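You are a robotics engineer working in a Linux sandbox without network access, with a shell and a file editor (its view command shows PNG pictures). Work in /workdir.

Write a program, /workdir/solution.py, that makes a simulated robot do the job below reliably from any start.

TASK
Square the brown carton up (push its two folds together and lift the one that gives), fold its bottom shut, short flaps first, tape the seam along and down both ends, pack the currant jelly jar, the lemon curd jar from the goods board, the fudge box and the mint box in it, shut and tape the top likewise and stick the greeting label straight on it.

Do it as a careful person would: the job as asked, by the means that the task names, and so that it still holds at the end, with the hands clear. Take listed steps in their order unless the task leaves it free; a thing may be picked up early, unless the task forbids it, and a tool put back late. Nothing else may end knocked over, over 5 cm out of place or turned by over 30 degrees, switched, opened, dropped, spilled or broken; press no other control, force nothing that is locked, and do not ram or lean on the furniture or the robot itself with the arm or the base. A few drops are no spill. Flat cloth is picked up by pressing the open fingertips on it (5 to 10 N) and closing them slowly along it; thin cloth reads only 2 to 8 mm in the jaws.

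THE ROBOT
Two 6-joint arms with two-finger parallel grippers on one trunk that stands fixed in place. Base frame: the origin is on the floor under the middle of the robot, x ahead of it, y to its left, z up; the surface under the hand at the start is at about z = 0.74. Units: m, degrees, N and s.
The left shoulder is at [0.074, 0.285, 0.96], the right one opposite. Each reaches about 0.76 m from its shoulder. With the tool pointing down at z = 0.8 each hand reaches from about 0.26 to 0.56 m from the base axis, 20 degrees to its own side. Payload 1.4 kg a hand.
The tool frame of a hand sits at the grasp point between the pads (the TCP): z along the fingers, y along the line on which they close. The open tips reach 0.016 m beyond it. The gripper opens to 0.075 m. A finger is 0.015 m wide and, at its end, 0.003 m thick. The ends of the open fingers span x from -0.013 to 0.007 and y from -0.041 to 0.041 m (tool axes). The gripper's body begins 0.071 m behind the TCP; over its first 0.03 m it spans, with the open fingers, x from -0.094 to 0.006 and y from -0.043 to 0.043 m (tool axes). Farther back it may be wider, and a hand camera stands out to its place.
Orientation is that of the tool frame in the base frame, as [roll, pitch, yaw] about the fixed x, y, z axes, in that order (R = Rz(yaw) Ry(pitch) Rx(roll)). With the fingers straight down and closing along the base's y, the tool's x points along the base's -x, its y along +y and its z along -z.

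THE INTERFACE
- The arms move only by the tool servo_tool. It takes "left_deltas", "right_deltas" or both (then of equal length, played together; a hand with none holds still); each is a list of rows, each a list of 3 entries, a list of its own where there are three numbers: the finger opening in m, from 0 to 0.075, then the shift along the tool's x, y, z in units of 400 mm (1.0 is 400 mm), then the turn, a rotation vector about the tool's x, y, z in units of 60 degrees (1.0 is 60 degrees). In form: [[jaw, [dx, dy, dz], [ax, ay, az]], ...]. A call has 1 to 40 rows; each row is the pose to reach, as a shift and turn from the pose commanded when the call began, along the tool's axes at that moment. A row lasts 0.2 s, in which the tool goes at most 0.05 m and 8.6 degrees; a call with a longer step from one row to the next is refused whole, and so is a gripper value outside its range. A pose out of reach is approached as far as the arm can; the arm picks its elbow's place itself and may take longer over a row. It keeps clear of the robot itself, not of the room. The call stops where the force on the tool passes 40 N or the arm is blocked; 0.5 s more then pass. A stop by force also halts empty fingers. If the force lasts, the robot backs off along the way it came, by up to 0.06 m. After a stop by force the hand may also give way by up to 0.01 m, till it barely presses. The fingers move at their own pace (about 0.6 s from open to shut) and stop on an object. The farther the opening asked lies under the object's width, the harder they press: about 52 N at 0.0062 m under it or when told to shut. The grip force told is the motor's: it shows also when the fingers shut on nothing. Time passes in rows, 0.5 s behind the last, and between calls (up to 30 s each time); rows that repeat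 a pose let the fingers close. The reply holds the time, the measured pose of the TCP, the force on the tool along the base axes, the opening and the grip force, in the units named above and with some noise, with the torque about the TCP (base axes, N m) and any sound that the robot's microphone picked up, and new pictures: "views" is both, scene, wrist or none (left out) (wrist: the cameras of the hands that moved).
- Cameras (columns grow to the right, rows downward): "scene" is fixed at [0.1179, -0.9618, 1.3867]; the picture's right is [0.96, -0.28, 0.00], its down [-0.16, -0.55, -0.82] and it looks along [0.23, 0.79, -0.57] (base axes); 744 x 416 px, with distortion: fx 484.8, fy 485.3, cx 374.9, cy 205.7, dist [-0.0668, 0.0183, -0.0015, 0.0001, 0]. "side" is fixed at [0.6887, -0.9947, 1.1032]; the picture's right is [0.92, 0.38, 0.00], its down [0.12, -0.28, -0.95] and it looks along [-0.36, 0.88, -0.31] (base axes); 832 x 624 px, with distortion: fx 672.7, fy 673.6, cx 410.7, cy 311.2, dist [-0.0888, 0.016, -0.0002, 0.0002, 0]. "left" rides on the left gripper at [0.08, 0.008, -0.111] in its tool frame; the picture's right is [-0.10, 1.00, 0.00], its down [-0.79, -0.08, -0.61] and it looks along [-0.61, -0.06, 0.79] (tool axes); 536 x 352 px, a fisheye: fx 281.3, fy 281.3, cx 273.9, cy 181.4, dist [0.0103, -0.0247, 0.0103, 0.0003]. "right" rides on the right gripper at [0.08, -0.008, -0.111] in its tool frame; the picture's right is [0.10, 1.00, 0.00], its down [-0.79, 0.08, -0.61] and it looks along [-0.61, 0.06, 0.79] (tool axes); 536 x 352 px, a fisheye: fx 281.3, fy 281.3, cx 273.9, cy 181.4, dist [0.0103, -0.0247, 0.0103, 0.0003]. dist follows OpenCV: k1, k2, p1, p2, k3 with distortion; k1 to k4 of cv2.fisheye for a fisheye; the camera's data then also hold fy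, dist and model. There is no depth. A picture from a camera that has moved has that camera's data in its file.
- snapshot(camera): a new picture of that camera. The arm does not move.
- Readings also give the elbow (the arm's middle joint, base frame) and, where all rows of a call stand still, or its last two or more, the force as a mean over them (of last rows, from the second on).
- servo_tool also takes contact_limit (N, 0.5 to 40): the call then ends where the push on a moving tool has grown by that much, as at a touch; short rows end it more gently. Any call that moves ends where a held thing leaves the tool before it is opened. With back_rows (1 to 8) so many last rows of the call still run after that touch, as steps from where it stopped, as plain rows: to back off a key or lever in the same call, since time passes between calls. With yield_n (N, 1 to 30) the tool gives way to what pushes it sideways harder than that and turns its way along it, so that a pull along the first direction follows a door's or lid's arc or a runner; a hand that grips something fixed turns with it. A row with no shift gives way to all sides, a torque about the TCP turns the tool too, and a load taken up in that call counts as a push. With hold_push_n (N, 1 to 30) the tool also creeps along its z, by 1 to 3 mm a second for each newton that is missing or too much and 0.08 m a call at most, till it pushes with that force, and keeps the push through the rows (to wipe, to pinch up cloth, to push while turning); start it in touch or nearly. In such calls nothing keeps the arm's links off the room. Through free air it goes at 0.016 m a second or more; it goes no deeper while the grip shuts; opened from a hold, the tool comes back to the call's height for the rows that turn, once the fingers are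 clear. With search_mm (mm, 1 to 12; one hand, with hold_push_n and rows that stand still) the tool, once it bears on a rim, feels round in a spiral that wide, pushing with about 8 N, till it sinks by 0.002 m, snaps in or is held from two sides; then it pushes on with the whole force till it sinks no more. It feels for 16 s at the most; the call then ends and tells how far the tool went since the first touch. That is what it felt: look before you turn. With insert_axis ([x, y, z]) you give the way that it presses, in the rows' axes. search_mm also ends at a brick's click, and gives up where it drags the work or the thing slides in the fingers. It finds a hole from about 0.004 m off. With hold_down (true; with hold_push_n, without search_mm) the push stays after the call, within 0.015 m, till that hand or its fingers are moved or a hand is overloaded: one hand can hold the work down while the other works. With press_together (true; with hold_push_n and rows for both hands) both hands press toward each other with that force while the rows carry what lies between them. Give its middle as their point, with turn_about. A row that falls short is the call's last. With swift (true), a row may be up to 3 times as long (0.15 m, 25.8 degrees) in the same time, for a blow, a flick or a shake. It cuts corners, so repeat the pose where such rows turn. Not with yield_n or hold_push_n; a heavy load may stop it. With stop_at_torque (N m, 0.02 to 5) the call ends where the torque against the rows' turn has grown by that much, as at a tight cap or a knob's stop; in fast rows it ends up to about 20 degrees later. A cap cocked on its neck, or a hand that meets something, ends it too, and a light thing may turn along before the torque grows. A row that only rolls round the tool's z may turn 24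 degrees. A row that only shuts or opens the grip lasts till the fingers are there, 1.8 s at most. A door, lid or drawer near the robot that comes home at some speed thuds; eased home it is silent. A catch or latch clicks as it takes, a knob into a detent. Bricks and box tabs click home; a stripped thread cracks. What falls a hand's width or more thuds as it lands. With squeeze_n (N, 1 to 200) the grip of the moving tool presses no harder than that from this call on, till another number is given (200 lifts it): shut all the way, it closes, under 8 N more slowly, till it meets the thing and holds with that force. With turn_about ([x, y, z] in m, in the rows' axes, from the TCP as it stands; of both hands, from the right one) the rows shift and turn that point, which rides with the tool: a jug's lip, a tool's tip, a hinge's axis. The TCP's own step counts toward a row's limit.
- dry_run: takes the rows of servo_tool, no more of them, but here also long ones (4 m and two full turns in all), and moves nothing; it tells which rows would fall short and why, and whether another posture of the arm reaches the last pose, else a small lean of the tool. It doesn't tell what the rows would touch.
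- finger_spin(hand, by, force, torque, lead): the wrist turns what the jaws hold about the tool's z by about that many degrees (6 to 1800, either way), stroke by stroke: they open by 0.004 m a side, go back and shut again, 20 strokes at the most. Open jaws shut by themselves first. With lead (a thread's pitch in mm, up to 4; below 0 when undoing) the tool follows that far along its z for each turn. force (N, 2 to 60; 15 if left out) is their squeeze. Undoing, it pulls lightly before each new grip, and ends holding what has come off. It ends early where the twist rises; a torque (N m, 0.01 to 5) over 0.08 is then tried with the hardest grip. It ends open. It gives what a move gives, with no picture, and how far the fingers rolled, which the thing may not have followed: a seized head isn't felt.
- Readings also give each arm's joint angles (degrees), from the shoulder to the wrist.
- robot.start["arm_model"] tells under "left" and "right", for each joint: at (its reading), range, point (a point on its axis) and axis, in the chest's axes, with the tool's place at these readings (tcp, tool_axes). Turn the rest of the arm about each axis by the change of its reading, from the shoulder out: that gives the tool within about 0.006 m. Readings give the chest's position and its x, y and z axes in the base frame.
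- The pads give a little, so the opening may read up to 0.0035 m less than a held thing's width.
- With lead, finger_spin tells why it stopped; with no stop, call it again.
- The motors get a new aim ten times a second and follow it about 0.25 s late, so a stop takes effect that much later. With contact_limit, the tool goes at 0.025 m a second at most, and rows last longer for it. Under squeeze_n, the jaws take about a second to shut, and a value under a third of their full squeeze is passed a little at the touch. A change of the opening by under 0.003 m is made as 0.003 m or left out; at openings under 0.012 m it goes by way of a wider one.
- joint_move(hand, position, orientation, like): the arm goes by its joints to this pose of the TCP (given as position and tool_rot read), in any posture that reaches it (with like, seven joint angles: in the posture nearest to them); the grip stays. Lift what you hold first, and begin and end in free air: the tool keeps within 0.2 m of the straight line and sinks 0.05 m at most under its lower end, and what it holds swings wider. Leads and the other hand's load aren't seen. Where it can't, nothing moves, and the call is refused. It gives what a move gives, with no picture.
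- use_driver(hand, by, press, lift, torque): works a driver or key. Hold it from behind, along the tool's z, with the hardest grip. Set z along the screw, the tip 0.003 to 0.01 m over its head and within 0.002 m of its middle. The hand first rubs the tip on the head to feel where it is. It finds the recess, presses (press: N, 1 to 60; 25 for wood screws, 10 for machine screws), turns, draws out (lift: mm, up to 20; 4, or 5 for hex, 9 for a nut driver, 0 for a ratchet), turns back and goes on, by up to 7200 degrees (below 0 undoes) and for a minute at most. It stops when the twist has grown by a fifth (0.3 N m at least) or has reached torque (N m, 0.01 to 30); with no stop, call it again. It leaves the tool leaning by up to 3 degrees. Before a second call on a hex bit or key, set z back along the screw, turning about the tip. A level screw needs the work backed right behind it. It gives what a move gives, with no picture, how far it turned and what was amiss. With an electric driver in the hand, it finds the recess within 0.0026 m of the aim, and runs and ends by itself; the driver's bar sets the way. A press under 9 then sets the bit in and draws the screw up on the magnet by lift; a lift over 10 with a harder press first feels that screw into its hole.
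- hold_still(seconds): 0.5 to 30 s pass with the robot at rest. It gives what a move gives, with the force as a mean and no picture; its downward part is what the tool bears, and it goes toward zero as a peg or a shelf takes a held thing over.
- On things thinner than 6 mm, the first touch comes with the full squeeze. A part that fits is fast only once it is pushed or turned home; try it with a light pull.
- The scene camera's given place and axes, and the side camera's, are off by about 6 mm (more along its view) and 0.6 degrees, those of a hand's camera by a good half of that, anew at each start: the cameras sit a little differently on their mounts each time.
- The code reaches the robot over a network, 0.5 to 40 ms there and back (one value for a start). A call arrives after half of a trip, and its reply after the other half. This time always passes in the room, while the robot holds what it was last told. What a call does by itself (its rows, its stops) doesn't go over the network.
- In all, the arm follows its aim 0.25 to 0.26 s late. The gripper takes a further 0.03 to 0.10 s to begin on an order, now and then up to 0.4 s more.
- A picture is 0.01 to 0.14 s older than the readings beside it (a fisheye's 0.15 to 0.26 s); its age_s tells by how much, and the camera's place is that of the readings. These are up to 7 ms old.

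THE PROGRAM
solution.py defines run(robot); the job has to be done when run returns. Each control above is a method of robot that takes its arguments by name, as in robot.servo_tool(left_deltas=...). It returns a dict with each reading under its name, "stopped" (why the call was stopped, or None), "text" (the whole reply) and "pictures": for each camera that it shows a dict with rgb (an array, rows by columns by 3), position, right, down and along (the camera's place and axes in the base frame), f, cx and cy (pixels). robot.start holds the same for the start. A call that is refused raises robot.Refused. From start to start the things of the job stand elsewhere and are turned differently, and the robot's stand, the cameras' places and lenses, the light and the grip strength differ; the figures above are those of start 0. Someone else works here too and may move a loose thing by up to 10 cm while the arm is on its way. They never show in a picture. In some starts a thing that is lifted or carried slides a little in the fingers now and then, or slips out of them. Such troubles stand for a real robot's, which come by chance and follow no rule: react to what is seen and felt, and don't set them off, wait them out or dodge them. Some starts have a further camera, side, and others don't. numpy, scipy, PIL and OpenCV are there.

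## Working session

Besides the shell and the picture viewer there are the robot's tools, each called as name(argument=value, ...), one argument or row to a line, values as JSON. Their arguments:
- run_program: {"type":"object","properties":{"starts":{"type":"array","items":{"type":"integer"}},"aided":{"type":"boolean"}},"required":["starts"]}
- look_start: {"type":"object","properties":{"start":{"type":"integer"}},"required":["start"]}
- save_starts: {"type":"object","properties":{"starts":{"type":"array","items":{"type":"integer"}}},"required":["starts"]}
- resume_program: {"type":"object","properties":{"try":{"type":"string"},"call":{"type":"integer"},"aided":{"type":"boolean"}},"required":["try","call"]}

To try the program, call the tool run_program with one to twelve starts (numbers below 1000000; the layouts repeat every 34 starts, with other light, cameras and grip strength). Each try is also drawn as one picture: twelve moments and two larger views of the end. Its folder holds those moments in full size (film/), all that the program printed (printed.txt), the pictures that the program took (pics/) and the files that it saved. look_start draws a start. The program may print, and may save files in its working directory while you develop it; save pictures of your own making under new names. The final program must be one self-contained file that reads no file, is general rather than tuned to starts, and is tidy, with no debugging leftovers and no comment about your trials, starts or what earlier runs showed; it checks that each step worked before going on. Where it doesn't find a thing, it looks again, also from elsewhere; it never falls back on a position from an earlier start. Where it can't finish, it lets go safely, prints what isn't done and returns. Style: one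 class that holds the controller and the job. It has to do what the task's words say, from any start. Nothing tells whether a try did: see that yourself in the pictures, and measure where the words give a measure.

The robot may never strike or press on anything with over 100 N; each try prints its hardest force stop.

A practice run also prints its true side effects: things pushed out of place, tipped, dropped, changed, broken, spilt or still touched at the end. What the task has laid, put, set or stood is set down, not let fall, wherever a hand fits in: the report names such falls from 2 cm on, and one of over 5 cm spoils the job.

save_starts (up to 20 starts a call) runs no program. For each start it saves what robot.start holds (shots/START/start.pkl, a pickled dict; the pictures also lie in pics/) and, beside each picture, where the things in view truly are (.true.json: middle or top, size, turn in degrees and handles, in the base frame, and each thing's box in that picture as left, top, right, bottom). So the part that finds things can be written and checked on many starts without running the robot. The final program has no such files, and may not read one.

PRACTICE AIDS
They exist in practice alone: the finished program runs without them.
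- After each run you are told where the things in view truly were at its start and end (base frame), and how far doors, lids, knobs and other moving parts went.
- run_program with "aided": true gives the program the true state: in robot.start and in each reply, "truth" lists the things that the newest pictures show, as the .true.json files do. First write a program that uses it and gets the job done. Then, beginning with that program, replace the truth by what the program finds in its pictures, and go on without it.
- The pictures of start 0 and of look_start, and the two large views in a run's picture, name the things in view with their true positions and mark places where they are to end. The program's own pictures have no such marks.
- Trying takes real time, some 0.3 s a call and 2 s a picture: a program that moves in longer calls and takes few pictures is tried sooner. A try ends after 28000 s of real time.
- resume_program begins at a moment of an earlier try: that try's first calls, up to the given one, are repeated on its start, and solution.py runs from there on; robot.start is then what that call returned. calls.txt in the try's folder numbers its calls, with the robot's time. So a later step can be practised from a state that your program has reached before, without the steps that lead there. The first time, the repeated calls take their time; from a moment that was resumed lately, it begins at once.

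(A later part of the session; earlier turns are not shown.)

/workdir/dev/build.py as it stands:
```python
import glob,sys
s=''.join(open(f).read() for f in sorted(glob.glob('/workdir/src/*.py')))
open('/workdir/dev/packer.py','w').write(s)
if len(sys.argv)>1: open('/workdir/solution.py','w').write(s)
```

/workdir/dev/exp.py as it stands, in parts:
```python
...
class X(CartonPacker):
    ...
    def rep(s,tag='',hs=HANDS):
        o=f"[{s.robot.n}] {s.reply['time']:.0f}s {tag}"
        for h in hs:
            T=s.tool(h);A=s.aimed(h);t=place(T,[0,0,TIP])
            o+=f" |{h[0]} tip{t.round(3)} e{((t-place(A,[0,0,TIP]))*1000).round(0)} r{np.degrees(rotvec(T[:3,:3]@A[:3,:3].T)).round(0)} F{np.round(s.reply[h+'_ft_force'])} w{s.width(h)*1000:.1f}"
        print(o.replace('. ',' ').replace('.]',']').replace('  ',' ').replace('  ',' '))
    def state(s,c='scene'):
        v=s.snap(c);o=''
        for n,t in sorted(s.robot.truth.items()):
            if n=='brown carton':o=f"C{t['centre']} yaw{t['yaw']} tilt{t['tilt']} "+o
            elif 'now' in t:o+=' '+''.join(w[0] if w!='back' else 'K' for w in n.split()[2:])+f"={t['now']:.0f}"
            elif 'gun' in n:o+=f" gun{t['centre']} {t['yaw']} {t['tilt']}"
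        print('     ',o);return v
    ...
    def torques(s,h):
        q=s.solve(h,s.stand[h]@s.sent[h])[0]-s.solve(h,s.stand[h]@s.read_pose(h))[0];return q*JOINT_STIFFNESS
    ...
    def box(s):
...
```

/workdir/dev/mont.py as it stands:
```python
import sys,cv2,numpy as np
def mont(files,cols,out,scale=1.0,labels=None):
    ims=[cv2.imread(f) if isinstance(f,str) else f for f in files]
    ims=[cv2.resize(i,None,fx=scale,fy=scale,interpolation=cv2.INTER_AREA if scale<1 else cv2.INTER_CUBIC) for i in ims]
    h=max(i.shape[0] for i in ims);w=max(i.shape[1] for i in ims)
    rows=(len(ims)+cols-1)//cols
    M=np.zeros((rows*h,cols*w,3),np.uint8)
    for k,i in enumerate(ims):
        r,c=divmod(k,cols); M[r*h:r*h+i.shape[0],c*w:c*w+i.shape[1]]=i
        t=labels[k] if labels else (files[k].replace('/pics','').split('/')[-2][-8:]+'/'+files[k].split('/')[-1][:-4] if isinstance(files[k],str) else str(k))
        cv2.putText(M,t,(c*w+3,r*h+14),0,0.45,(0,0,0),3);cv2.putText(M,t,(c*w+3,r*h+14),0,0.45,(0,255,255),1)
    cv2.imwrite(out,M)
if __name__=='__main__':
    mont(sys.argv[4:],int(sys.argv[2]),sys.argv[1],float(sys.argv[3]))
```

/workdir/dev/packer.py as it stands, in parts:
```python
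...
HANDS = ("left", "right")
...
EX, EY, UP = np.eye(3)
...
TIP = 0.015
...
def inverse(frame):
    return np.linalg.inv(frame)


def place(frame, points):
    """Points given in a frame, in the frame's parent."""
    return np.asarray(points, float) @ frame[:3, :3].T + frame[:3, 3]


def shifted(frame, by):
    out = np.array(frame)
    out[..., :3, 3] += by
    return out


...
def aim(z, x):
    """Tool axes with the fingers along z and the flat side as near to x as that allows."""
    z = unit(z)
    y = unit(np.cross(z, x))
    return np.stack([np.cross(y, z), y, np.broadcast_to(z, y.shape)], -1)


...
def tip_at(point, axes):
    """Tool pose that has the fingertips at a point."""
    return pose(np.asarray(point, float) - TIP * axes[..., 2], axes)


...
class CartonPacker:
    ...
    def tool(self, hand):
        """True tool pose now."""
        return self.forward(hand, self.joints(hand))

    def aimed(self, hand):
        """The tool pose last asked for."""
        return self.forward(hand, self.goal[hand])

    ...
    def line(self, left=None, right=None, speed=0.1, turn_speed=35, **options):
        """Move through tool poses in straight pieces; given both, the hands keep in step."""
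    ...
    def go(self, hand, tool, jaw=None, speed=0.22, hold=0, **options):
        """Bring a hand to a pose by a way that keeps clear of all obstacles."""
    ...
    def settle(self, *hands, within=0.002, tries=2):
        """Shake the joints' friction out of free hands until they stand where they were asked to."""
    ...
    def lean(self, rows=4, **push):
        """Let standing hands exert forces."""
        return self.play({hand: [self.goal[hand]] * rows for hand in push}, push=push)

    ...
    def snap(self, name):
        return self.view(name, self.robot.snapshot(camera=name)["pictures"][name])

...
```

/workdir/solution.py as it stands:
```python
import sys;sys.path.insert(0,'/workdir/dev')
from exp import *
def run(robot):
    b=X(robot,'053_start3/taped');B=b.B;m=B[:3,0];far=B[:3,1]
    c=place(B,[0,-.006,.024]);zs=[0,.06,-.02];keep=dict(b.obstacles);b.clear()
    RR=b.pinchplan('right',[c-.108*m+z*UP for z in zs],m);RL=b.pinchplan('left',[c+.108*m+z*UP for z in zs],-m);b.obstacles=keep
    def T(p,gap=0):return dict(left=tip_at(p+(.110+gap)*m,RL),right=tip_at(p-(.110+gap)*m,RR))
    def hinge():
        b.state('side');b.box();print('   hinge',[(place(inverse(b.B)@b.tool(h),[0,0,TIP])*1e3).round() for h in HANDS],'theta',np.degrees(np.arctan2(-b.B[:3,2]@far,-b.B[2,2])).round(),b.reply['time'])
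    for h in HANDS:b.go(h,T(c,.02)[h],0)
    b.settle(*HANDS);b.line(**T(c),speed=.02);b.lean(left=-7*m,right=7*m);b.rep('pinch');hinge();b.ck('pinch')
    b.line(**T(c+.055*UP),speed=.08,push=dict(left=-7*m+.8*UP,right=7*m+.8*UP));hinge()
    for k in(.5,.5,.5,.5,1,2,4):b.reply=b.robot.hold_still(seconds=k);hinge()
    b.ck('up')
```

```bash
cd /workdir; cat runs/054_start3/printed.txt | cut -c1-260; cat runs/055_start3/printed.txt | cut -c1-260; cat dev/dry.py dev/show.py
```

```text
pinch right 0.012 x [0.57 0.34 0.75] z [ 0.15  0.85 -0.5 ] [18. 18. 18.]
pinch left 0.012 x [-0.37  0.26 -0.89] z [ 0.32 -0.87 -0.38] [49. 50. 47.]
[241] 434s pinch |l tip[ 0.383 -0.079 0.831] e[1 1 0] r[-0 0 0] F[-3 7 2] w0.0 |r tip[ 0.46 -0.287 0.828] e[-0 -2 -3] r[-0 0 -0] F[ 2 -5 -0] w0.0
      C[0.512, -0.15, 0.867] yaw111.0 tilt90  Kbf=90 Ktf=0 Kw=91 lbf=90 ltf=0 lw=89 rbf=90 rtf=-0 rw=89
CK pinch call 242 t 434.0
[243] 435s 0.015 |l tip[ 0.384 -0.08 0.849] e[ 3 -0 3] r[-1 -0 1] F[-3 7 -3] w0.0 |r tip[ 0.461 -0.288 0.842] e[ 1 -3 -3] r[-0 -0 -1] F[ 4 -6 -3] w0.0
      C[0.517, -0.149, 0.865] yaw111.0 tilt80  Kbf=90 Ktf=0 Kw=91 lbf=90 ltf=0 lw=89 rbf=90 rtf=-0 rw=89
box [ 0.446 -0.175  0.878] x [-0.37  0.93 -0.01] z [-0.16 -0.07 -0.98] shear 1.4 res 0.001
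[245] 437s 0.03 |l tip[ 0.385 -0.081 0.864] e[ 3 -1 4] r[-1 -1 1] F[-4 6 -2] w0.0 |r tip[ 0.46 -0.289 0.857] e[ 1 -3 -3] r[-0 0 -1] F[ 2 -6 -2] w0.0
      C[0.518, -0.15, 0.855] yaw111.0 tilt65  Kbf=90 Ktf=0 Kw=91 lbf=90 ltf=0 lw=89 rbf=90 rtf=-0 rw=89
box [ 0.453 -0.174  0.887] x [-0.36  0.93  0.  ] z [-0.39 -0.15 -0.91] shear 1.4 res 0.0009
[247] 438s 0.045 |l tip[ 0.386 -0.081 0.88 ] e[ 4 -2 5] r[-1 -1 0] F[-0 5 -3] w0.0 |r tip[ 0.462 -0.289 0.874] e[ 3 -3 -1] r[-0 0 -1] F[ 2 -5 0] w0.0
      C[0.336, -0.217, 0.899] yaw109.0 tilt124  Kbf=90 Ktf=0 Kw=91 lbf=90 ltf=0 lw=89 rbf=90 rtf=-0 rw=89
box [ 0.396 -0.196  0.856] x [-0.32  0.95 -0.04] z [0.52 0.21 0.83] shear 1.4 res 0.001
[249] 440s 0.06 |l tip[ 0.393 -0.095 0.921] e[ 11 -15 31] r[-5 -5 -1] F[ 1 -0 -2] w0.0 |r tip[ 0.451 -0.273 0.891] e[-9 12 0] r[2 3 1] F[-0 -0 -2] w0.0
      C[0.54, -0.145, 0.792] yaw105.0 tilt90  fbf=90 ftf=1 lbf=90 ltf=2 lw=89 rbf=90 rtf=0 rw=89
box [ 0.614 -0.124  0.792] x [-0.26  0.97  0.  ] z [0. 0. 1.] shear 1.4 res 0.0008
CK up call 250 t 439.7
pinch right 0.0066 x [0.13 0.36 0.92] z [ 0.32  0.87 -0.38] [11. 11. 11.]
pinch left 0.012 x [ 0.94  0.34 -0.  ] z [ 0.32 -0.87 -0.38] [20. 19. 20.]
[241] 440s pinch |l tip[ 0.393 -0.076 0.842] e[-2 -1 -1] r[-0 0 -0] F[-6 9 0] w0.0 |r tip[ 0.472 -0.281 0.84 ] e[-1 -0 -2] r[-0 1 -0] F[ 3 -7 0] w0.0
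      C[0.511, -0.148, 0.867] yaw111.0 tilt90  Kbf=90 Kw=91 fbf=90 lbf=90 ltf=0 lw=89 rbf=90 rtf=-0 rw=89
box [ 0.438 -0.175  0.867] x [-0.36  0.93 -0.01] z [ 0.   -0.01 -1.  ] shear 1.4 res 0.0011
   hinge [array([109.,  -7.,  25.]), array([-111.,   -8.,   28.])] theta -0.0 440.3
CK pinch call 242 t 440.3
      C[0.512, -0.15, 0.922] yaw111.0 tilt90  Kbf=90 Kw=91 fbf=90 lbf=90 ltf=0 lw=89 rbf=90 rtf=-0 rw=89
box [ 0.44  -0.177  0.921] x [-0.37  0.93 -0.01] z [ 0.01 -0.01 -1.  ] shear 1.4 res 0.0008
   hinge [array([109.,  -5.,  13.]), array([-111.,   -8.,   28.])] theta -0.0 441.7
      C[0.512, -0.151, 0.922] yaw111.0 tilt90  Kbf=90 Kw=91 fbf=90 lbf=90 ltf=0 lw=89 rbf=90 rtf=-0 rw=89
box [ 0.44  -0.177  0.921] x [-0.37  0.93 -0.02] z [ 0.01 -0.01 -1.  ] shear 1.4 res 0.001
   hinge [array([109.,  -5.,  12.]), array([-110.,   -8.,   28.])] theta -0.0 442.8
      C[0.512, -0.151, 0.922] yaw111.0 tilt90  Kbf=90 Kw=91 fbf=90 lbf=90 ltf=0 lw=89 rbf=90 rtf=-0 rw=89
box [ 0.44  -0.177  0.922] x [-0.37  0.93 -0.02] z [ 0.   -0.01 -1.  ] shear 1.4 res 0.0011
   hinge [array([109.,  -5.,  12.]), array([-110.,   -8.,   28.])] theta -0.0 443.9
      C[0.512, -0.151, 0.922] yaw111.0 tilt90  Kbf=90 Kw=91 fbf=90 lbf=90 ltf=0 lw=89 rbf=90 rtf=-0 rw=89
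box [ 0.44  -0.177  0.922] x [-0.37  0.93 -0.01] z [ 0.   -0.01 -1.  ] shear 1.4 res 0.0011
   hinge [array([109.,  -5.,  12.]), array([-110.,   -8.,   28.])] theta -0.0 445.0
      C[0.512, -0.151, 0.922] yaw111.0 tilt90  Kbf=90 Kw=91 fbf=90 lbf=90 ltf=0 lw=89 rbf=90 rtf=-0 rw=89
box [ 0.44  -0.177  0.922] x [-0.37  0.93 -0.01] z [ 0.   -0.02 -1.  ] shear 1.4 res 0.0011
   hinge [array([109.,  -5.,  12.]), array([-110.,   -8.,   28.])] theta 0.0 446.1
      C[0.512, -0.151, 0.921] yaw111.0 tilt90  Kbf=90 Kw=91 fbf=90 lbf=90 ltf=0 lw=89 rbf=90 rtf=-0 rw=89
box [ 0.44  -0.177  0.922] x [-0.37  0.93 -0.01] z [-0.   -0.02 -1.  ] shear 1.4 res 0.0009
   hinge [array([109.,  -5.,  12.]), array([-110.,   -8.,   28.])] theta 0.0 447.7
      C[0.512, -0.151, 0.921] yaw111.0 tilt89  Kbf=90 Kw=91 fbf=90 lbf=90 ltf=0 lw=89 rbf=90 rtf=-0 rw=89
box [ 0.44  -0.177  0.922] x [-0.37  0.93 -0.01] z [-0.01 -0.02 -1.  ] shear 1.4 res 0.001
   hinge [array([109.,  -5.,  12.]), array([-111.,   -8.,   28.])] theta 1.0 450.3
      C[0.513, -0.151, 0.921] yaw111.0 tilt89  Kbf=90 Kw=91 fbf=90 lbf=90 ltf=0 lw=89 rbf=90 rtf=-0 rw=89
box [ 0.441 -0.178  0.922] x [-0.37  0.93 -0.01] z [-0.02 -0.02 -1.  ] shear 1.4 res 0.0009
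   hinge [array([109.,  -5.,  12.]), array([-111.,   -7.,   28.])] theta 1.0 454.9
CK up call 258 t 454.9
"run solution.py against an ideal robot that follows its commands (no contacts): catches planning errors offline"
import sys;sys.path.insert(0,'/workdir/dev')
from exp import *
import runpy,os
class Dry(Fake):
    class Refused(Exception):pass
    def __init__(s,n):
        super().__init__(n);s.r=dict(s.start);s.r['stopped']=None;s.r['text']=''
    def servo_tool(s,**k):
        s.r=dict(s.r)
        for h in HANDS:
            rows=k.get(h+'_deltas')
            if not rows:continue
            T=pose(s.r[h+'_position'],Rotation.from_euler('xyz',s.r[h+'_tool_rot'],degrees=True).as_matrix())@pose(np.array(rows[-1][1])*.4,rotation(np.radians(rows[-1][2])*60))
            s.r[h+'_position']=T[:3,3];s.r[h+'_tool_rot']=Rotation.from_matrix(T[:3,:3]).as_euler('xyz',degrees=True);s.r[h+'_width']=rows[-1][0];n=len(rows)
        s.r['time']+=n*.2+.5;return s.r
    def snapshot(s,camera):return s.r
    def hold_still(s,seconds):return s.r
f='/workdir/solution.py'
D=Dry(int(sys.argv[1]))
if len(sys.argv)>2:D.r=D.start=dict(pickle.load(open('/workdir/runs/'+sys.argv[2]+'.pkl','rb'))['reply'],pictures=D.r['pictures'])
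os.chdir('/workdir/tmp');runpy.run_path(f)['run'](D)
"show.py run cols scale cam:idx ... (idx into that camera's pictures, or a call number if 3 digits); optional crop x0,y0,x1,y1 after @"
import sys,glob,cv2
from mont import mont
run=glob.glob(f'/workdir/runs/{sys.argv[1]}*')[0];ims=[];L=[]
for a in sys.argv[4:]:
    a,_,crop=a.partition('@');cam,idx=a.split(':');fs=sorted(glob.glob(f'{run}/pics/*_{cam}.png'),key=lambda f:int(f.split('/')[-1].split('_')[0])) if cam!='film' else sorted(glob.glob(run+'/film/*.png'))
    if '~' in idx: sel=fs[slice(*[int(k) if k else None for k in idx.split('~')])]
    else: sel=[fs[int(k)] for k in idx.split(',')]
    for f in sel:
        im=cv2.imread(f)
        if crop:x0,y0,x1,y1=map(int,crop.split(','));im=im[y0:y1,x0:x1]
        ims.append((255*(im/255.)**.8).astype('uint8'));L.append(f.split('/')[-1][:-4])
mont(ims,int(sys.argv[2]),'/workdir/tmp/m1.png',float(sys.argv[3]),L)
```

```bash
cd /workdir
cat > solution.py <<'E'
import sys;sys.path.insert(0,'/workdir/dev')
from exp import *
def run(robot):
    b=X(robot,'055_start3/up');B=b.B;m=B[:3,0];far=B[:3,1]
    def hinge(t):
        b.state('side');b.box();b.rep(t);print('   hinge',[(place(inverse(b.B)@b.tool(h),[0,0,TIP])*1e3).round() for h in HANDS],'theta',np.degrees(np.arctan2(-b.B[:3,2]@far,-b.B[2,2])).round())
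    L,R=b.aimed('left'),b.aimed('right')
    b.line(left=shifted(L,.015*UP),speed=.02,hold=2);hinge('left up')
    b.line(left=shifted(L,-.015*UP),speed=.02,hold=2);hinge('left down')
    b.line(left=L,speed=.02)
    b.line(left=shifted(L,.03*UP),right=shifted(R,.03*UP),speed=.02,hold=2);hinge('both up')
    for F in(5,4,3):
        b.lean(left=-F*m+.8*UP,right=F*m+.8*UP);hinge(F)
E
python3 dev/dry.py 3 055_start3/up >/dev/null && echo ok
```

```text
ok
```

resume_program(
  try="055_start3",
  call=258,
  aided=true,
)

```text
start 3: the program ran to its end; ended at 468 s after 13 calls; force stops 0; side effects: none; picture: runs/056_start3/film.png
truly, at the start (base frame, m): brown carton middle [0.469, -0.156, 0.742], turned -86.0 degrees; currant jelly jar middle [0.5, 0.061, 0.784], turned 170.0 degrees; brown carton inside top [0.425, -0.159, 0.818], turned -86.0 degrees; lemon curd jar middle [0.411, 0.077, 0.784], turned 170.0 degrees; fudge box middle [0.516, 0.155, 0.769], turned 170.0 degrees; mint box middle [0.427, 0.17, 0.769], turned 170.0 degrees; greeting label middle [0.71, 0.081, 0.815], turned -79.0 degrees; brown carton left bottom flap middle [0.382, -0.132, 0.748], turned to 0.0 degrees (shut 90.0, open 0.0); brown carton front bottom flap middle [0.38, -0.162, 0.742], turned to 0.0 degrees (shut 90.0, open 0.0); brown carton left wall middle [0.467, -0.126, 0.748], turned to 2.0 degrees (shut 90.0, open 0.0); brown carton back bottom flap middle [0.391, -0.312, 0.751], turned to 0.0 degrees (shut 90.0, open 0.0); brown carton right bottom flap middle [0.397, -0.341, 0.744], turned to -0.0 degrees (shut 90.0, open 0.0); brown carton left top flap middle [0.552, -0.12, 0.748], turned to 0.0 degrees (shut 90.0, open 0.0); goods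 board middle [0.463, 0.115, 0.744], turned 170.0 degrees; brown carton back wall middle [0.479, -0.305, 0.751], turned to 178.0 degrees (shut 90.0, open 0.0); brown carton front top flap middle [0.558, -0.15, 0.742], turned to 0.0 degrees (shut 90.0, open 0.0)
truly, at the end (base frame, m): brown carton middle [0.36, -0.221, 0.861], turned 115.0 degrees; currant jelly jar middle [0.5, 0.061, 0.784], turned 170.0 degrees; brown carton inside top [0.41, -0.206, 0.789], turned 115.0 degrees; lemon curd jar middle [0.411, 0.077, 0.784], turned 170.0 degrees; fudge box middle [0.516, 0.155, 0.769], turned 170.0 degrees; mint box middle [0.427, 0.17, 0.769], turned 170.0 degrees; greeting label middle [0.71, 0.081, 0.815], turned -79.0 degrees; brown carton left top flap middle [0.497, -0.264, 0.917], turned to 2.8 degrees (shut 90.0, open 0.0); brown carton right top flap middle [0.408, -0.077, 0.895], turned to 5.8 degrees (shut 90.0, open 0.0); brown carton left wall middle [0.47, -0.288, 0.841], turned to 88.6 degrees (shut 90.0, open 0.0); brown carton front top flap middle [0.39, -0.197, 0.941], turned to 1.2 degrees (shut 90.0, open 0.0); brown carton right wall middle [0.378, -0.096, 0.818], turned to 88.6 degrees (shut 90.0, open 0.0); brown carton left bottom flap middle [0.437, -0.267, 0.794], turned to 89.8 degrees (shut 90.0, open 0.0); brown carton back top flap middle [0.517, -0.14, 0.878], turned to 0.4 degrees (shut 90.0, open 0.0); brown carton front bottom flap middle [0.375, -0.221, 0.799], turned to 90.1 degrees (shut 90.0, open 0.0); brown carton right bottom flap middle [0.38, -0.143, 0.779], turned to 89.8 degrees (shut 90.0, open 0.0)
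truly, parts that move: brown carton left bottom flap turns from 90 (shut) to 0 (open) degrees: 0 at the start, 0 to 89.9 on the way, 89.8 at the end; brown carton front bottom flap turns from 90 (shut) to 0 (open) degrees: 0 at the start, 0 to 90.2 on the way, 90.1 at the end; brown carton left wall turns from 90 (shut) to 0 (open) degrees: 2 at the start, 2 to 88.6 on the way, 88.6 at the end; brown carton back bottom flap turns from 90 (shut) to 0 (open) degrees: 0 at the start, 0 to 90.2 on the way, 90 at the end; brown carton right bottom flap turns from 90 (shut) to 0 (open) degrees: -0 at the start, -0 to 89.9 on the way, 89.8 at the end; brown carton left top flap turns from 90 (shut) to 0 (open) degrees: 0 at the start, 0 to 2.8 on the way, 2.8 at the end; brown carton back wall turns from 90 (shut) to 0 (open) degrees: 178 at the start, 91.4 to 178 on the way, 91.4 at the end; brown carton front top flap turns from 90 (shut) to 0 (open) degrees: 0 at the start, 0 to 1.5 on the way, 1.2 at the end
0 Kw=91 fbf=90 lbf=90 ltf=0 lw=89 rbf=90 rtf=-0 rw=89
box [ 0.442 -0.181  0.935] x [-0.36  0.93  0.1 ] z [-0.06  0.09 -0.99] shear 1.4 res 0.0009
[260] 457s left up |l tip[ 0.398 -0.081 0.934] e[ 3 -6 21] r[-3 -3 -1] F[-4 8 -2] w0.0 |r tip[ 0.474 -0.285 0.896] e[ 1 -4 -1] r[-0 0 -1] F[ 4 -8 -3] w0.0
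   hinge [array([109.,  -4.,  13.]), array([-111.,   -7.,   28.])] theta 0.0
      C[0.513, -0.153, 0.914] yaw111.0 tilt88  Kbf=90 Kw=91 fbf=90 lbf=90 ltf=0 lw=89 rbf=90 rtf=-0 rw=89
box [ 0.441 -0.179  0.916] x [-0.36  0.93 -0.07] z [-0.01 -0.07 -1.  ] shear 1.4 res 0.0011
[262] 459s left down |l tip[ 0.397 -0.08 0.897] e[ 2 -5 15] r[-2 -2 -1] F[-1 8 1] w0.0 |r tip[ 0.474 -0.286 0.895] e[ 1 -5 -2] r[-0 0 -1] F[ 3 -8 -3] w0.0
   hinge [array([109.,  -5.,  12.]), array([-110.,   -7.,   28.])] theta 1.0
      C[0.514, -0.153, 0.949] yaw111.0 tilt87  Kbf=90 Kw=91 fbf=90 lbf=90 ltf=0 lw=89 rbf=90 rtf=-0 rw=89
box [ 0.442 -0.179  0.953] x [-0.36  0.93  0.02] z [-0.06  0.   -1.  ] shear 1.4 res 0.0008
[265] 463s both up |l tip[ 0.396 -0.08 0.943] e[ 1 -5 16] r[-2 -3 -1] F[-4 8 -2] w0.0 |r tip[ 0.474 -0.285 0.923] e[ 1 -4 -4] r[ 0 1 -0] F[ 3 -7 -3] w0.0
   hinge [array([109.,  -6.,  13.]), array([-110.,   -7.,   28.])] theta 2.0
      C[0.514, -0.152, 0.948] yaw111.0 tilt87  Kbf=90 Kw=91 fbf=90 lbf=90 ltf=0 lw=89 rbf=90 rtf=-0 rw=89
box [ 0.442 -0.179  0.952] x [-0.36  0.93 -0.02] z [-0.05 -0.03 -1.  ] shear 1.4 res 0.0012
[267] 465s 5 |l tip[ 0.397 -0.079 0.943] e[ 2 -4 16] r[-2 -2 -0] F[-2 6 -2] w0.0 |r tip[ 0.474 -0.285 0.926] e[ 1 -5 -1] r[-0 1 -1] F[ 3 -6 -2] w0.0
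   hinge [array([109.,  -5.,   8.]), array([-111.,   -8.,   28.])] theta 2.0
      C[0.515, -0.152, 0.936] yaw111.0 tilt80  Kbf=90 Kw=91 fbf=90 lbf=90 ltf=0 lw=89 rbf=90 rtf=-0 rw=89
box [ 0.443 -0.177  0.949] x [-0.36  0.93 -0.05] z [-0.14 -0.1  -0.98] shear 1.4 res 0.0011
[269] 466s 4 |l tip[ 0.397 -0.078 0.941] e[ 2 -3 14] r[-2 -2 -0] F[-2 4 -1] w0.0 |r tip[ 0.474 -0.285 0.927] e[ 1 -4 -0] r[-0 1 -1] F[ 0 -4 -2] w0.0
   hinge [array([109.,  -6.,   4.]), array([-110.,   -7.,   28.])] theta 8.0
      C[0.36, -0.22, 0.862] yaw115.0 tilt115  Ktf=0 fbf=90 ftf=1 lbf=90 ltf=3 lw=89 rbf=90 rtf=6 rw=89
box [ 0.424 -0.192  0.83 ] x [-0.42  0.9  -0.11] z [0.34 0.27 0.9 ] shear 1.4 res 0.001
[271] 468s 3 |l tip[ 0.396 -0.081 0.943] e[ 1 -6 16] r[-2 -2 -1] F[-1 2 0] w0.0 |r tip[ 0.472 -0.281 0.928] e[-0 0 1] r[0 1 0] F[-1 -0 -0] w0.0
   hinge [array([100.,  33., 122.]), array([-111.,   30.,   82.])] theta -156.0
```

```bash
cd /workdir
cat > solution.py <<'E'
import sys;sys.path.insert(0,'/workdir/dev')
from exp import *
def run(robot):
    b=X(robot,'055_start3/pinch');B=b.B;m=B[:3,0];far=B[:3,1];A=np.stack([m,far,UP])
    def hinge(t,look=False):
        if look:b.snap('side');b.box()
        print(t,*[(h[0],(place(inverse(b.B)@b.tool(h),[0,0,TIP])*1e3).round(1).tolist(),(A@b.reply[h+'_ft_force']).round().tolist(),b.torques(h).round(2).tolist()) for h in HANDS])
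    hinge('start')
    for D in(2,4,6):
        b.lean(left=-7*m-D*UP,right=7*m-D*UP);hinge(D)
    hinge('end',True)
    b.lean(left=-7*m,right=7*m);hinge(0)
    b.lean(left=-12*m,right=12*m);hinge(12,True)
    L,R=b.aimed('left'),b.aimed('right')
    for z in(.02,.04,.06):
        b.line(left=shifted(L,z*UP),right=shifted(R,z*UP),speed=.03,hold=1,push=dict(left=-12*m+.8*UP,right=12*m+.8*UP));hinge(z,True)
    for z in(.02,.06,.02,.06):
        b.line(left=shifted(L,z*UP),right=shifted(R,z*UP),speed=.08,hold=1);hinge(z,True)
E
python3 dev/dry.py 3 055_start3/pinch >/dev/null && echo ok
```

```text
ok
```

resume_program(
  try="055_start3",
  call=242,
  aided=true,
)

```text
start 3: the program ran to its end; ended at 458 s after 21 calls; force stops 0; side effects: none; picture: runs/057_start3/film.png
truly, at the start (base frame, m): brown carton middle [0.469, -0.156, 0.742], turned -86.0 degrees; currant jelly jar middle [0.5, 0.061, 0.784], turned 170.0 degrees; brown carton inside top [0.425, -0.159, 0.818], turned -86.0 degrees; lemon curd jar middle [0.411, 0.077, 0.784], turned 170.0 degrees; fudge box middle [0.516, 0.155, 0.769], turned 170.0 degrees; mint box middle [0.427, 0.17, 0.769], turned 170.0 degrees; greeting label middle [0.71, 0.081, 0.815], turned -79.0 degrees; brown carton left bottom flap middle [0.382, -0.132, 0.748], turned to 0.0 degrees (shut 90.0, open 0.0); brown carton front bottom flap middle [0.38, -0.162, 0.742], turned to 0.0 degrees (shut 90.0, open 0.0); brown carton left wall middle [0.467, -0.126, 0.748], turned to 2.0 degrees (shut 90.0, open 0.0); brown carton back bottom flap middle [0.391, -0.312, 0.751], turned to 0.0 degrees (shut 90.0, open 0.0); brown carton right bottom flap middle [0.397, -0.341, 0.744], turned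 to -0.0 degrees (shut 90.0, open 0.0); brown carton left top flap middle [0.552, -0.12, 0.748], turned to 0.0 degrees (shut 90.0, open 0.0); goods board middle [0.463, 0.115, 0.744], turned 170.0 degrees; brown carton back wall middle [0.479, -0.305, 0.751], turned to 178.0 degrees (shut 90.0, open 0.0); brown carton front top flap middle [0.558, -0.15, 0.742], turned to 0.0 degrees (shut 90.0, open 0.0)
truly, at the end (base frame, m): brown carton middle [0.614, -0.144, 0.742], turned 41.0 degrees; currant jelly jar middle [0.5, 0.061, 0.784], turned 170.0 degrees; brown carton inside top [0.643, -0.177, 0.818], turned 41.0 degrees; lemon curd jar middle [0.411, 0.077, 0.784], turned 170.0 degrees; fudge box middle [0.516, 0.155, 0.769], turned 170.0 degrees; mint box middle [0.427, 0.17, 0.769], turned 170.0 degrees; greeting label middle [0.71, 0.081, 0.815], turned -79.0 degrees; brown carton left wall middle [0.534, -0.213, 0.819], turned to 88.6 degrees (shut 90.0, open 0.0); brown carton left top flap middle [0.479, -0.148, 0.819], turned to 0.0 degrees (shut 90.0, open 0.0); brown carton left bottom flap middle [0.594, -0.223, 0.818], turned to 89.9 degrees (shut 90.0, open 0.0); brown carton back top flap middle [0.558, -0.074, 0.895], turned to 0.6 degrees (shut 90.0, open 0.0); brown carton back wall middle [0.616, -0.141, 0.895], turned to 91.4 degrees (shut 90.0, open 0.0); brown carton back bottom flap middle [0.649, -0.179, 0.857], turned to 90.1 degrees (shut 90.0, open 0.0); brown carton front bottom flap middle [0.647, -0.182, 0.78], turned to 90.2 degrees (shut 90.0, open 0.0); brown carton front top flap middle [0.555, -0.077, 0.742], turned to 0.7 degrees (shut 90.0, open 0.0); brown carton right bottom flap middle [0.697, -0.133, 0.819], turned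 to 89.9 degrees (shut 90.0, open 0.0)
truly, parts that move: brown carton left bottom flap turns from 90 (shut) to 0 (open) degrees: 0 at the start, 0 to 89.9 on the way, 89.9 at the end; brown carton front bottom flap turns from 90 (shut) to 0 (open) degrees: 0 at the start, 0 to 90.2 on the way, 90.2 at the end; brown carton left wall turns from 90 (shut) to 0 (open) degrees: 2 at the start, 2 to 88.6 on the way, 88.6 at the end; brown carton back bottom flap turns from 90 (shut) to 0 (open) degrees: 0 at the start, 0 to 90.2 on the way, 90.1 at the end; brown carton right bottom flap turns from 90 (shut) to 0 (open) degrees: -0 at the start, -0 to 89.9 on the way, 89.9 at the end; brown carton left top flap turns from 90 (shut) to 0 (open) degrees: 0 at the start, 0 to 0 on the way, 0 at the end; brown carton back wall turns from 90 (shut) to 0 (open) degrees: 178 at the start, 91.4 to 178 on the way, 91.4 at the end; brown carton front top flap turns from 90 (shut) to 0 (open) degrees: 0 at the start, 0 to 1.5 on the way, 0.7 at the end
.4, -0.17, -0.15, -0.04]) ('r', [-112.9, -13.7, 48.3], [-2.0, -0.0, 1.0], [1.41, 1.07, 0.81, 0.19, 0.13, -0.08])
0 ('l', [96.0, -10.6, 44.8], [8.0, -0.0, -4.0], [0.94, -2.61, -3.06, -1.07, -0.29, -0.28]) ('r', [-121.1, -5.9, 27.1], [-6.0, 0.0, -2.0], [2.27, -0.58, 1.34, 0.34, 0.01, -0.07])
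box [ 0.461 -0.161  0.888] x [-0.34  0.94  0.02] z [-0.37 -0.11 -0.92] shear 1.4 res 0.0008
12 ('l', [103.3, -18.8, 76.2], [12.0, 0.0, 0.0], [1.96, -3.09, -4.87, -1.5, -0.6, -0.34]) ('r', [-110.7, -11.7, 52.3], [-12.0, 1.0, 0.0], [4.03, 0.65, 1.99, 0.77, 0.08, -0.39])
box [ 0.615 -0.142  0.819] x [ 0.75  0.66 -0.  ] z [-0.66  0.75 -0.  ] shear 1.4 res 0.001
0.02 ('l', [-155.9, -114.9, 169.7], [-1.0, 0.0, -1.0], [-0.2, -0.5, -0.34, -0.24, -0.12, -0.12]) ('r', [-191.4, -41.3, 24.0], [-3.0, 1.0, -2.0], [0.17, -0.66, 0.35, 0.12, -0.02, -0.21])
box [ 0.615 -0.142  0.819] x [ 0.75  0.66 -0.  ] z [-0.66  0.75 -0.  ] shear 1.4 res 0.001
0.04 ('l', [-156.4, -138.5, 170.5], [-0.0, -1.0, -2.0], [-0.07, -1.07, -0.78, 0.1, -0.05, -0.08]) ('r', [-193.4, -61.0, 25.9], [-2.0, 1.0, -3.0], [0.37, -0.95, -0.43, -0.03, -0.01, 0.01])
box [ 0.615 -0.142  0.819] x [ 0.75  0.66 -0.  ] z [-0.66  0.75 -0.  ] shear 1.4 res 0.001
0.06 ('l', [-156.8, -157.9, 171.1], [0.0, -1.0, -3.0], [-0.11, -1.29, -0.67, 0.15, -0.03, -0.07]) ('r', [-191.3, -82.8, 23.3], [-0.0, 1.0, -2.0], [0.19, -0.65, -0.85, 0.08, -0.01, -0.06])
box [ 0.615 -0.142  0.819] x [ 0.75  0.66 -0.  ] z [-0.66  0.75 -0.  ] shear 1.4 res 0.001
0.02 ('l', [-156.7, -121.6, 169.6], [-0.0, 1.0, 2.0], [-0.09, 0.86, 0.21, -0.1, -0.04, -0.05]) ('r', [-192.2, -43.0, 25.1], [-0.0, -0.0, 2.0], [0.14, 0.79, 0.45, -0.1, -0.02, 0.03])
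box [ 0.615 -0.142  0.819] x [ 0.75  0.66 -0.  ] z [-0.66  0.75 -0.  ] shear 1.4 res 0.001
0.06 ('l', [-157.7, -159.3, 171.6], [-0.0, 1.0, -2.0], [-0.25, -0.78, -0.69, 0.07, -0.04, -0.03]) ('r', [-191.1, -83.4, 23.2], [-1.0, 1.0, -2.0], [0.15, -0.74, -0.55, 0.03, -0.01, -0.01])
box [ 0.615 -0.142  0.819] x [ 0.75  0.66 -0.  ] z [-0.66  0.75 -0.  ] shear 1.4 res 0.001
0.02 ('l', [-157.2, -123.6, 169.4], [0.0, 1.0, 3.0], [-0.12, 1.09, 0.29, -0.1, -0.03, -0.03]) ('r', [-192.2, -43.0, 26.0], [-1.0, -0.0, 1.0], [0.03, 1.03, 0.03, -0.04, -0.02, -0.0])
box [ 0.615 -0.142  0.819] x [ 0.75  0.66 -0.  ] z [-0.66  0.75 -0.  ] shear 1.4 res 0.001
0.06 ('l', [-156.6, -158.5, 171.2], [-1.0, -0.0, -3.0], [-0.03, -0.96, -0.52, 0.05, -0.02, -0.03]) ('r', [-191.3, -82.8, 23.0], [-0.0, 1.0, -1.0], [0.21, -1.07, -0.19, -0.04, -0.02, 0.04])
```

```bash
cd /workdir; head -8 runs/057_start3/printed.txt | cut -c1-250
```

```text
start ('l', [109.0, -6.8, 24.8], [11.0, -2.0, 0.0], [1.56, -0.59, -3.19, -0.69, -0.49, -0.2]) ('r', [-110.9, -7.6, 27.6], [-8.0, 0.0, 0.0], [3.1, -0.13, 1.82, 0.43, -0.08, -0.18])
2 ('l', [110.4, -11.7, 32.1], [7.0, -0.0, 2.0], [1.16, 0.45, -2.23, -0.38, -0.35, -0.11]) ('r', [-110.1, -8.6, 28.8], [-5.0, 1.0, 1.0], [3.1, 0.66, 1.67, 0.41, 0.26, -0.17])
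4 ('l', [115.4, -17.0, 47.6], [6.0, 0.0, 5.0], [0.86, 0.84, -1.24, -0.21, -0.27, 0.0]) ('r', [-105.2, -10.9, 34.8], [-8.0, -1.0, 1.0], [2.5, 1.27, 1.42, 0.32, 0.34, -0.13])
6 ('l', [124.5, -26.4, 71.2], [3.0, 1.0, 1.0], [0.32, 0.43, -0.4, -0.17, -0.15, -0.04]) ('r', [-96.0, -16.6, 49.8], [-2.0, -0.0, 1.0], [1.41, 1.07, 0.81, 0.19, 0.13, -0.08])
box [ 0.428 -0.161  0.866] x [-0.38  0.93  0.  ] z [ 0.  0. -1.] shear 1.4 res 0.0009
end ('l', [107.5, -20.6, 71.5], [3.0, 1.0, 1.0], [0.32, 0.43, -0.4, -0.17, -0.15, -0.04]) ('r', [-112.9, -13.7, 48.3], [-2.0, -0.0, 1.0], [1.41, 1.07, 0.81, 0.19, 0.13, -0.08])
0 ('l', [96.0, -10.6, 44.8], [8.0, -0.0, -4.0], [0.94, -2.61, -3.06, -1.07, -0.29, -0.28]) ('r', [-121.1, -5.9, 27.1], [-6.0, 0.0, -2.0], [2.27, -0.58, 1.34, 0.34, 0.01, -0.07])
box [ 0.461 -0.161  0.888] x [-0.34  0.94  0.02] z [-0.37 -0.11 -0.92] shear 1.4 res 0.0008
```

```bash
cd /workdir
for r in 031 032 033 034; do echo "#### $r"; tail -n +3 runs/${r}_*/solution.py | cut -c1-260; done; cut -c1-200 runs/032*/printed.txt | head -60
```

```text
#### 031
def run(robot):
    b=X(robot,'028_start3/p1');del b.obstacles['c'];b.box()
    Bs=b.turnpath(b.B,EX,-90,5,[.45,-.22],.02,.867)
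    b.lathe(Bs,'left','right');b.ck('p3a')
#### 032
def run(robot):
    b=X(robot,'025_start3/touch')
    u,w,C=b.frame();M=np.array([u,w,UP]);W=lambda *p:C+np.array(p)@M
    b.lean(left=-15*UP,right=0*UP);b.line(right=shifted(b.aimed('right'),.02*u+.03*UP))
    for R in(DOWN,attitude(90,30,90),attitude(90,30,0)):
        T=lambda x,z:tip_at(W(x,-.09,z),R)
        b.go('right',T(.2,.03));b.line(right=T(.2,.012),speed=.02)
        for N in(0,6):
            b.lean(right=-N*UP)
            for x in(.16,.2):b.line(right=T(x,.012+.004*(N==0)),speed=.03,hold=2);b.rep(f'{N} {x}',['right'])
        b.state('side');b.lean(right=0*UP);b.line(right=T(.2,.03))
#### 033
def run(robot):
    b=X(robot,'028_start3/p1');del b.obstacles['c'];b.box()
    Bs=b.turnpath(b.B,EX,-90,5,[.45,-.22],.02,.867)
    v,TR,TL,pR,pL=b.lathe_plan(Bs,'left','right',0);n=unit(pL-pR)
    b.go('left',shifted(TL[0],.015*n[0]),OPEN);b.go('right',shifted(TR[0],-.015*n[0]),0);b.settle(*HANDS)
    b.state('right');b.state('left')
    for d in(.008,.002,-.002,-.006,-.01,-.015):
        b.line(shifted(TL[0],d*n[0]),shifted(TR[0],-d*n[0]),speed=.01);b.rep(d);b.state('right')
#### 034
def run(robot):
    b=X(robot,'025_start3/touch')
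    u,w,C=b.frame();M=np.array([u,w,UP]);W=lambda *p:C+np.array(p)@M
    b.lean(left=-15*UP,right=0*UP);b.line(right=shifted(b.aimed('right'),.02*u+.03*UP))
    for R,y in((DOWN,-.02),(attitude(60,45,0),-.02),(attitude(60,45,0),-.09)):
        T=lambda x,z:tip_at(W(x,y,z),R)
        b.go('right',T(.18,.03));b.line(right=T(.18,.014),speed=.02)
        b.lean(right=-6*UP)
        for x in(.14,.18,.22):b.line(right=T(x,.014),speed=.03,hold=2);b.rep(f'{y} {x}',['right'])
        b.line(right=T(.18,.014));b.lean(right=0*UP);b.line(right=T(.18,.03))
[19] 30s 0 0.16 |r tip[ 0.391 -0.325 0.754] e[-1 -4 -2] r[-1 0 0] F[ 3 -2 -1] w0.0
[20] 32s 0 0.2 |r tip[ 0.394 -0.361 0.757] e[-0 -1 1] r[-0 -0 -0] F[-3 0 2] w0.0
[22] 36s 6 0.16 |r tip[ 0.395 -0.35 0.753] e[ 2 -29 1] r[-7 -0 -0] F[ 3 -4 5] w0.0
[23] 38s 6 0.2 |r tip[ 0.395 -0.353 0.753] e[1 7 1] r[ 1 -0 -0] F[-3 3 7] w0.0
      C[0.474, -0.156, 0.742] yaw-87.0 tilt0  Kbf=0 Ktf=0 Kw=178 fbf=-0 lbf=0 lw=2 rbf=-0 rtf=-0 rw=2
[30] 47s 0 0.16 |r tip[ 0.392 -0.322 0.755] e[-1 -2 -1] r[-0 -0 0] F[ 3 -3 -0] w0.0
[31] 49s 0 0.2 |r tip[ 0.395 -0.361 0.758] e[-0 -0 2] r[ 0 -0 0] F[-3 2 1] w0.0
[33] 53s 6 0.16 |r tip[ 0.397 -0.353 0.753] e[ 5 -32 1] r[-6 -2 0] F[ 0 -10 10] w0.0
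[34] 55s 6 0.2 |r tip[ 0.397 -0.357 0.754] e[3 4 2] r[ 1 -1 0] F[-2 4 6] w0.0
      C[0.474, -0.156, 0.742] yaw-87.0 tilt0  Kbf=0 Ktf=0 Kw=178 fbf=-0 lbf=0 lw=2 rbf=-0 rtf=-0 rw=2
[41] 66s 0 0.16 |r tip[ 0.396 -0.323 0.757] e[ 3 -3 1] r[-1 -1 0] F[ 0 -1 -0] w0.0
[42] 68s 0 0.2 |r tip[ 0.394 -0.361 0.757] e[-0 -0 1] r[-0 0 -0] F[-2 1 0] w0.0
[44] 72s 6 0.16 |r tip[ 0.395 -0.355 0.755] e[ 3 -35 3] r[-7 -0 -1] F[ 0 -8 9] w0.0
[45] 74s 6 0.2 |r tip[ 0.396 -0.359 0.756] e[1 1 4] r[0 0 0] F[-2 3 8] w0.0
      C[0.474, -0.156, 0.742] yaw-87.0 tilt0  Kbf=0 Ktf=0 Kw=178 fbf=-0 lbf=0 lw=2 rbf=-0 rtf=-0 rw=2
```

```bash
cd /workdir; cut -c1-200 runs/034*/printed.txt | head -20;  cut -c1-260 runs/033*/printed.txt | head -30; cat runs/019*/printed.txt | head -5 | cut -c1-200
```

```text
[19] 30s -0.02 0.14 |r tip[ 0.463 -0.323 0.753] e[ 2 -26 -1] r[-5 -0 0] F[ 2 -4 5] w0.0
[20] 32s -0.02 0.18 |r tip[ 0.463 -0.327 0.753] e[-0 10 -1] r[ 1 -0 -0] F[-4 3 7] w0.0
[21] 34s -0.02 0.22 |r tip[ 0.463 -0.352 0.754] e[-2 25 -0] r[ 5 0 -0] F[-3 5 5] w0.0
[28] 45s -0.02 0.14 |r tip[ 0.464 -0.333 0.757] e[ 2 -37 3] r[-6 0 -4] F[-2 -9 13] w0.0
[29] 48s -0.02 0.18 |r tip[ 0.464 -0.338 0.758] e[ 1 -1 4] r[ 0 0 -0] F[-2 2 9] w0.0
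[30] 50s -0.02 0.22 |r tip[ 0.468 -0.376 0.758] e[2 1 4] r[ 0 -0 -0] F[-2 2 8] w0.0
[37] 59s -0.09 0.14 |r tip[ 0.392 -0.336 0.756] e[ 0 -35 2] r[-7 0 -4] F[ -5 -11 16] w0.0
[38] 61s -0.09 0.18 |r tip[ 0.392 -0.34 0.757] e[-1 1 3] r[ 1 0 -0] F[-1 2 9] w0.0
[39] 64s -0.09 0.22 |r tip[ 0.4 -0.381 0.758] e[ 4 -0 4] r[ 0 -1 -0] F[-1 2 8] w0.0
box [ 0.478 -0.174  0.817] x [ 0.05 -1.    0.  ] z [1.   0.05 0.  ] shear 13.3 res 0.0044
lathe R [285.  25.  25.] [ 7. 20.  8.  8.] L [  75   60 -180    1] [16. 18. 22. 26.]
      C[0.476, -0.157, 0.742] yaw-87.0 tilt0  Kbf=-1 Ktf=0 Kw=103 lbf=0 ltf=0 lw=77 rbf=2 rtf=-0 rw=77
      C[0.476, -0.157, 0.742] yaw-87.0 tilt0  Kbf=-1 Ktf=0 Kw=103 lbf=0 ltf=0 lw=77 rbf=2 rtf=-0 rw=77
[52] 81s 0.008 |l tip[ 0.477 -0.057 0.818] e[0 0 2] r[-0 -0 -0] F[-2 2 2] w74.6 |r tip[ 0.481 -0.292 0.811] e[-3 -0 -4] r[-0 1 0] F[ 4 -4 -2] w0.0
      C[0.476, -0.157, 0.742] yaw-87.0 tilt0  Kbf=-1 Ktf=0 Kw=103 lbf=0 ltf=0 lw=77 rbf=2 rtf=-0 rw=77
[54] 82s 0.002 |l tip[ 0.478 -0.063 0.818] e[1 0 2] r[-0 -0 0] F[-2 2 2] w74.6 |r tip[ 0.481 -0.287 0.811] e[-2 -1 -4] r[-0 1 -0] F[ 3 -4 -2] w0.0
      C[0.476, -0.155, 0.742] yaw-87.0 tilt0  Kbf=-1 Kw=103 ftf=0 lbf=0 ltf=0 lw=77 rbf=1 rtf=-0 rw=77
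[56] 83s -0.002 |l tip[ 0.481 -0.062 0.818] e[4 5 2] r[ 0 -0 1] F[-1 3 2] w74.6 |r tip[ 0.482 -0.286 0.811] e[-1 -4 -5] r[-1 0 -1] F[ 1 -2 -1] w0.0
      C[0.475, -0.155, 0.742] yaw-87.0 tilt0  Kbf=-1 Kw=103 ftf=0 lbf=0 ltf=0 lw=77 rbf=1 rtf=-0 rw=77
[58] 84s -0.006 |l tip[ 0.484 -0.062 0.818] e[7 9 1] r[ 0 -0 2] F[-2 5 4] w74.6 |r tip[ 0.482 -0.284 0.809] e[-0 -7 -6] r[-1 0 -1] F[ 1 -4 -1] w0.0
      C[0.475, -0.155, 0.743] yaw-87.0 tilt1  Kbf=-1 Kw=104 ftf=0 lbf=0 ltf=0 lw=76 rbf=1 rtf=-0 rw=76
[60] 85s -0.01 |l tip[ 0.485 -0.065 0.817] e[ 8 10 1] r[ 0 -0 2] F[-2 4 3] w74.6 |r tip[ 0.482 -0.28 0.81 ] e[-0 -6 -6] r[-1 0 -1] F[ 3 -5 -2] w0.0
      C[0.47, -0.158, 0.756] yaw-90.0 tilt8  Ktf=0 Kw=110 fbf=-0 ftf=0 lbf=0 ltf=0 lw=70 rbf=1 rtf=-0 rw=70
[62] 86s -0.015 |l tip[ 0.485 -0.071 0.817] e[7 9 1] r[ 1 -0 2] F[-2 4 2] w74.6 |r tip[ 0.482 -0.274 0.809] e[-1 -5 -7] r[-1 0 -1] F[ 2 -4 -2] w0.0
      C[0.475, -0.16, 0.769] yaw-87.0 tilt15  Kbf=-1 Kw=119 fbf=-0 ftf=0 lbf=0 ltf=0 lw=61 rbf=1 rtf=-0 rw=61
[{'name': 'red tape gun', 'centre': [0.548, -0.52, 0.769], 'size': [0.307, 0.125, 0.058], 'yaw': -5.0, 'tilt': 0, 'foot_top_z': [0.74, 0.798], 'handles': [[0.453, -0.529, 0.769]]}]
[{'name': 'red tape gun', 'centre': [0.548, -0.52, 0.769], 'size': [0.307, 0.125, 0.058], 'yaw': -5.0, 'tilt': 0, 'foot_top_z': [0.74, 0.798], 'handles': [[0.453, -0.529, 0.769]]}]
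CK above call 3 t 3.6
[4] 6s at |r tip[ 0.504 -0.534 0.761] e[-1 -1 1] r[-0 0 0] F[-4 2 1] w60.0
[6] 8s grip |r tip[ 0.505 -0.535 0.762] e[ 0 -2 2] r[-0 -0 -0] F[-2 1 2] w21.8
```

```bash
cd /workdir; cat > solution.py <<'E'
import sys;sys.path.insert(0,'/workdir/dev')
from exp import *
def run(robot):
    b=X(robot,'053_start3/taped');B=b.B;m=B[:3,0];far=B[:3,1];A=np.stack([m,far,UP])
    RR=aim([.15,.85,-.5],[.57,.34,.75])
    Ls=dict(down=aim(-m-.6*UP,-UP+0*m) if 0 else aim([.32,-.87,-.38],[-.37,.26,-.89]),side=aim([.32,-.87,-.38],[.94,.34,0]),up=aim(-m-.9*UP,UP))
    def log(t):print(t,*[(h[0],(A@(place(b.tool(h),[0,0,TIP])-p0[h])*1e3).round().tolist(),(A@b.reply[h+'_ft_force']).round().tolist()) for h in HANDS])
    for y,z,k,jaw in((-.045,-.02,'side',0),(0,-.02,'up',0),(0,-.02,'up',.06)):
        c=place(b.B,[0,y,z]);RL=Ls[k]
        T=lambda gap=0:dict(left=tip_at(c+(.110+gap)*m,RL),right=tip_at(c-(.110+gap)*m,RR))
        b.go('left',T(.02)['left'],jaw);b.go('right',T(.02)['right'],0)
        b.settle(*HANDS);b.line(**T(),speed=.02);b.lean(left=-7*m,right=7*m);p0={h:place(b.tool(h),[0,0,TIP]) for h in HANDS};print(y,z,k,jaw)
        for D in(1.5,3):b.lean(left=-7*m-D*UP,right=7*m-D*UP,rows=6);log(D)
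        b.lean(left=0*m,right=0*m);b.line(**T(.02),speed=.04);b.snap('side');b.box();m=b.B[:3,0]
E
python3 dev/dry.py 3 053_start3/taped >/dev/null && echo ok
```

```text
Traceback (most recent call last):
  File "/workdir/dev/dry.py", line 22, in <module>
    os.chdir('/workdir/tmp');runpy.run_path(f)['run'](D)
                             ~~~~~~~~~~~~~~~~~~~~~~~~^^^
  File "/workdir/solution.py", line 11, in run
    b.go('left',T(.02)['left'],jaw);b.go('right',T(.02)['right'],0)
    ~~~~^^^^^^^^^^^^^^^^^^^^^^^^^^^
  File "/workdir/dev/packer.py", line 457, in go
    raise Unfinished(f"a place is out of the {hand} arm's reach")
packer.Unfinished: a place is out of the left arm's reach
```

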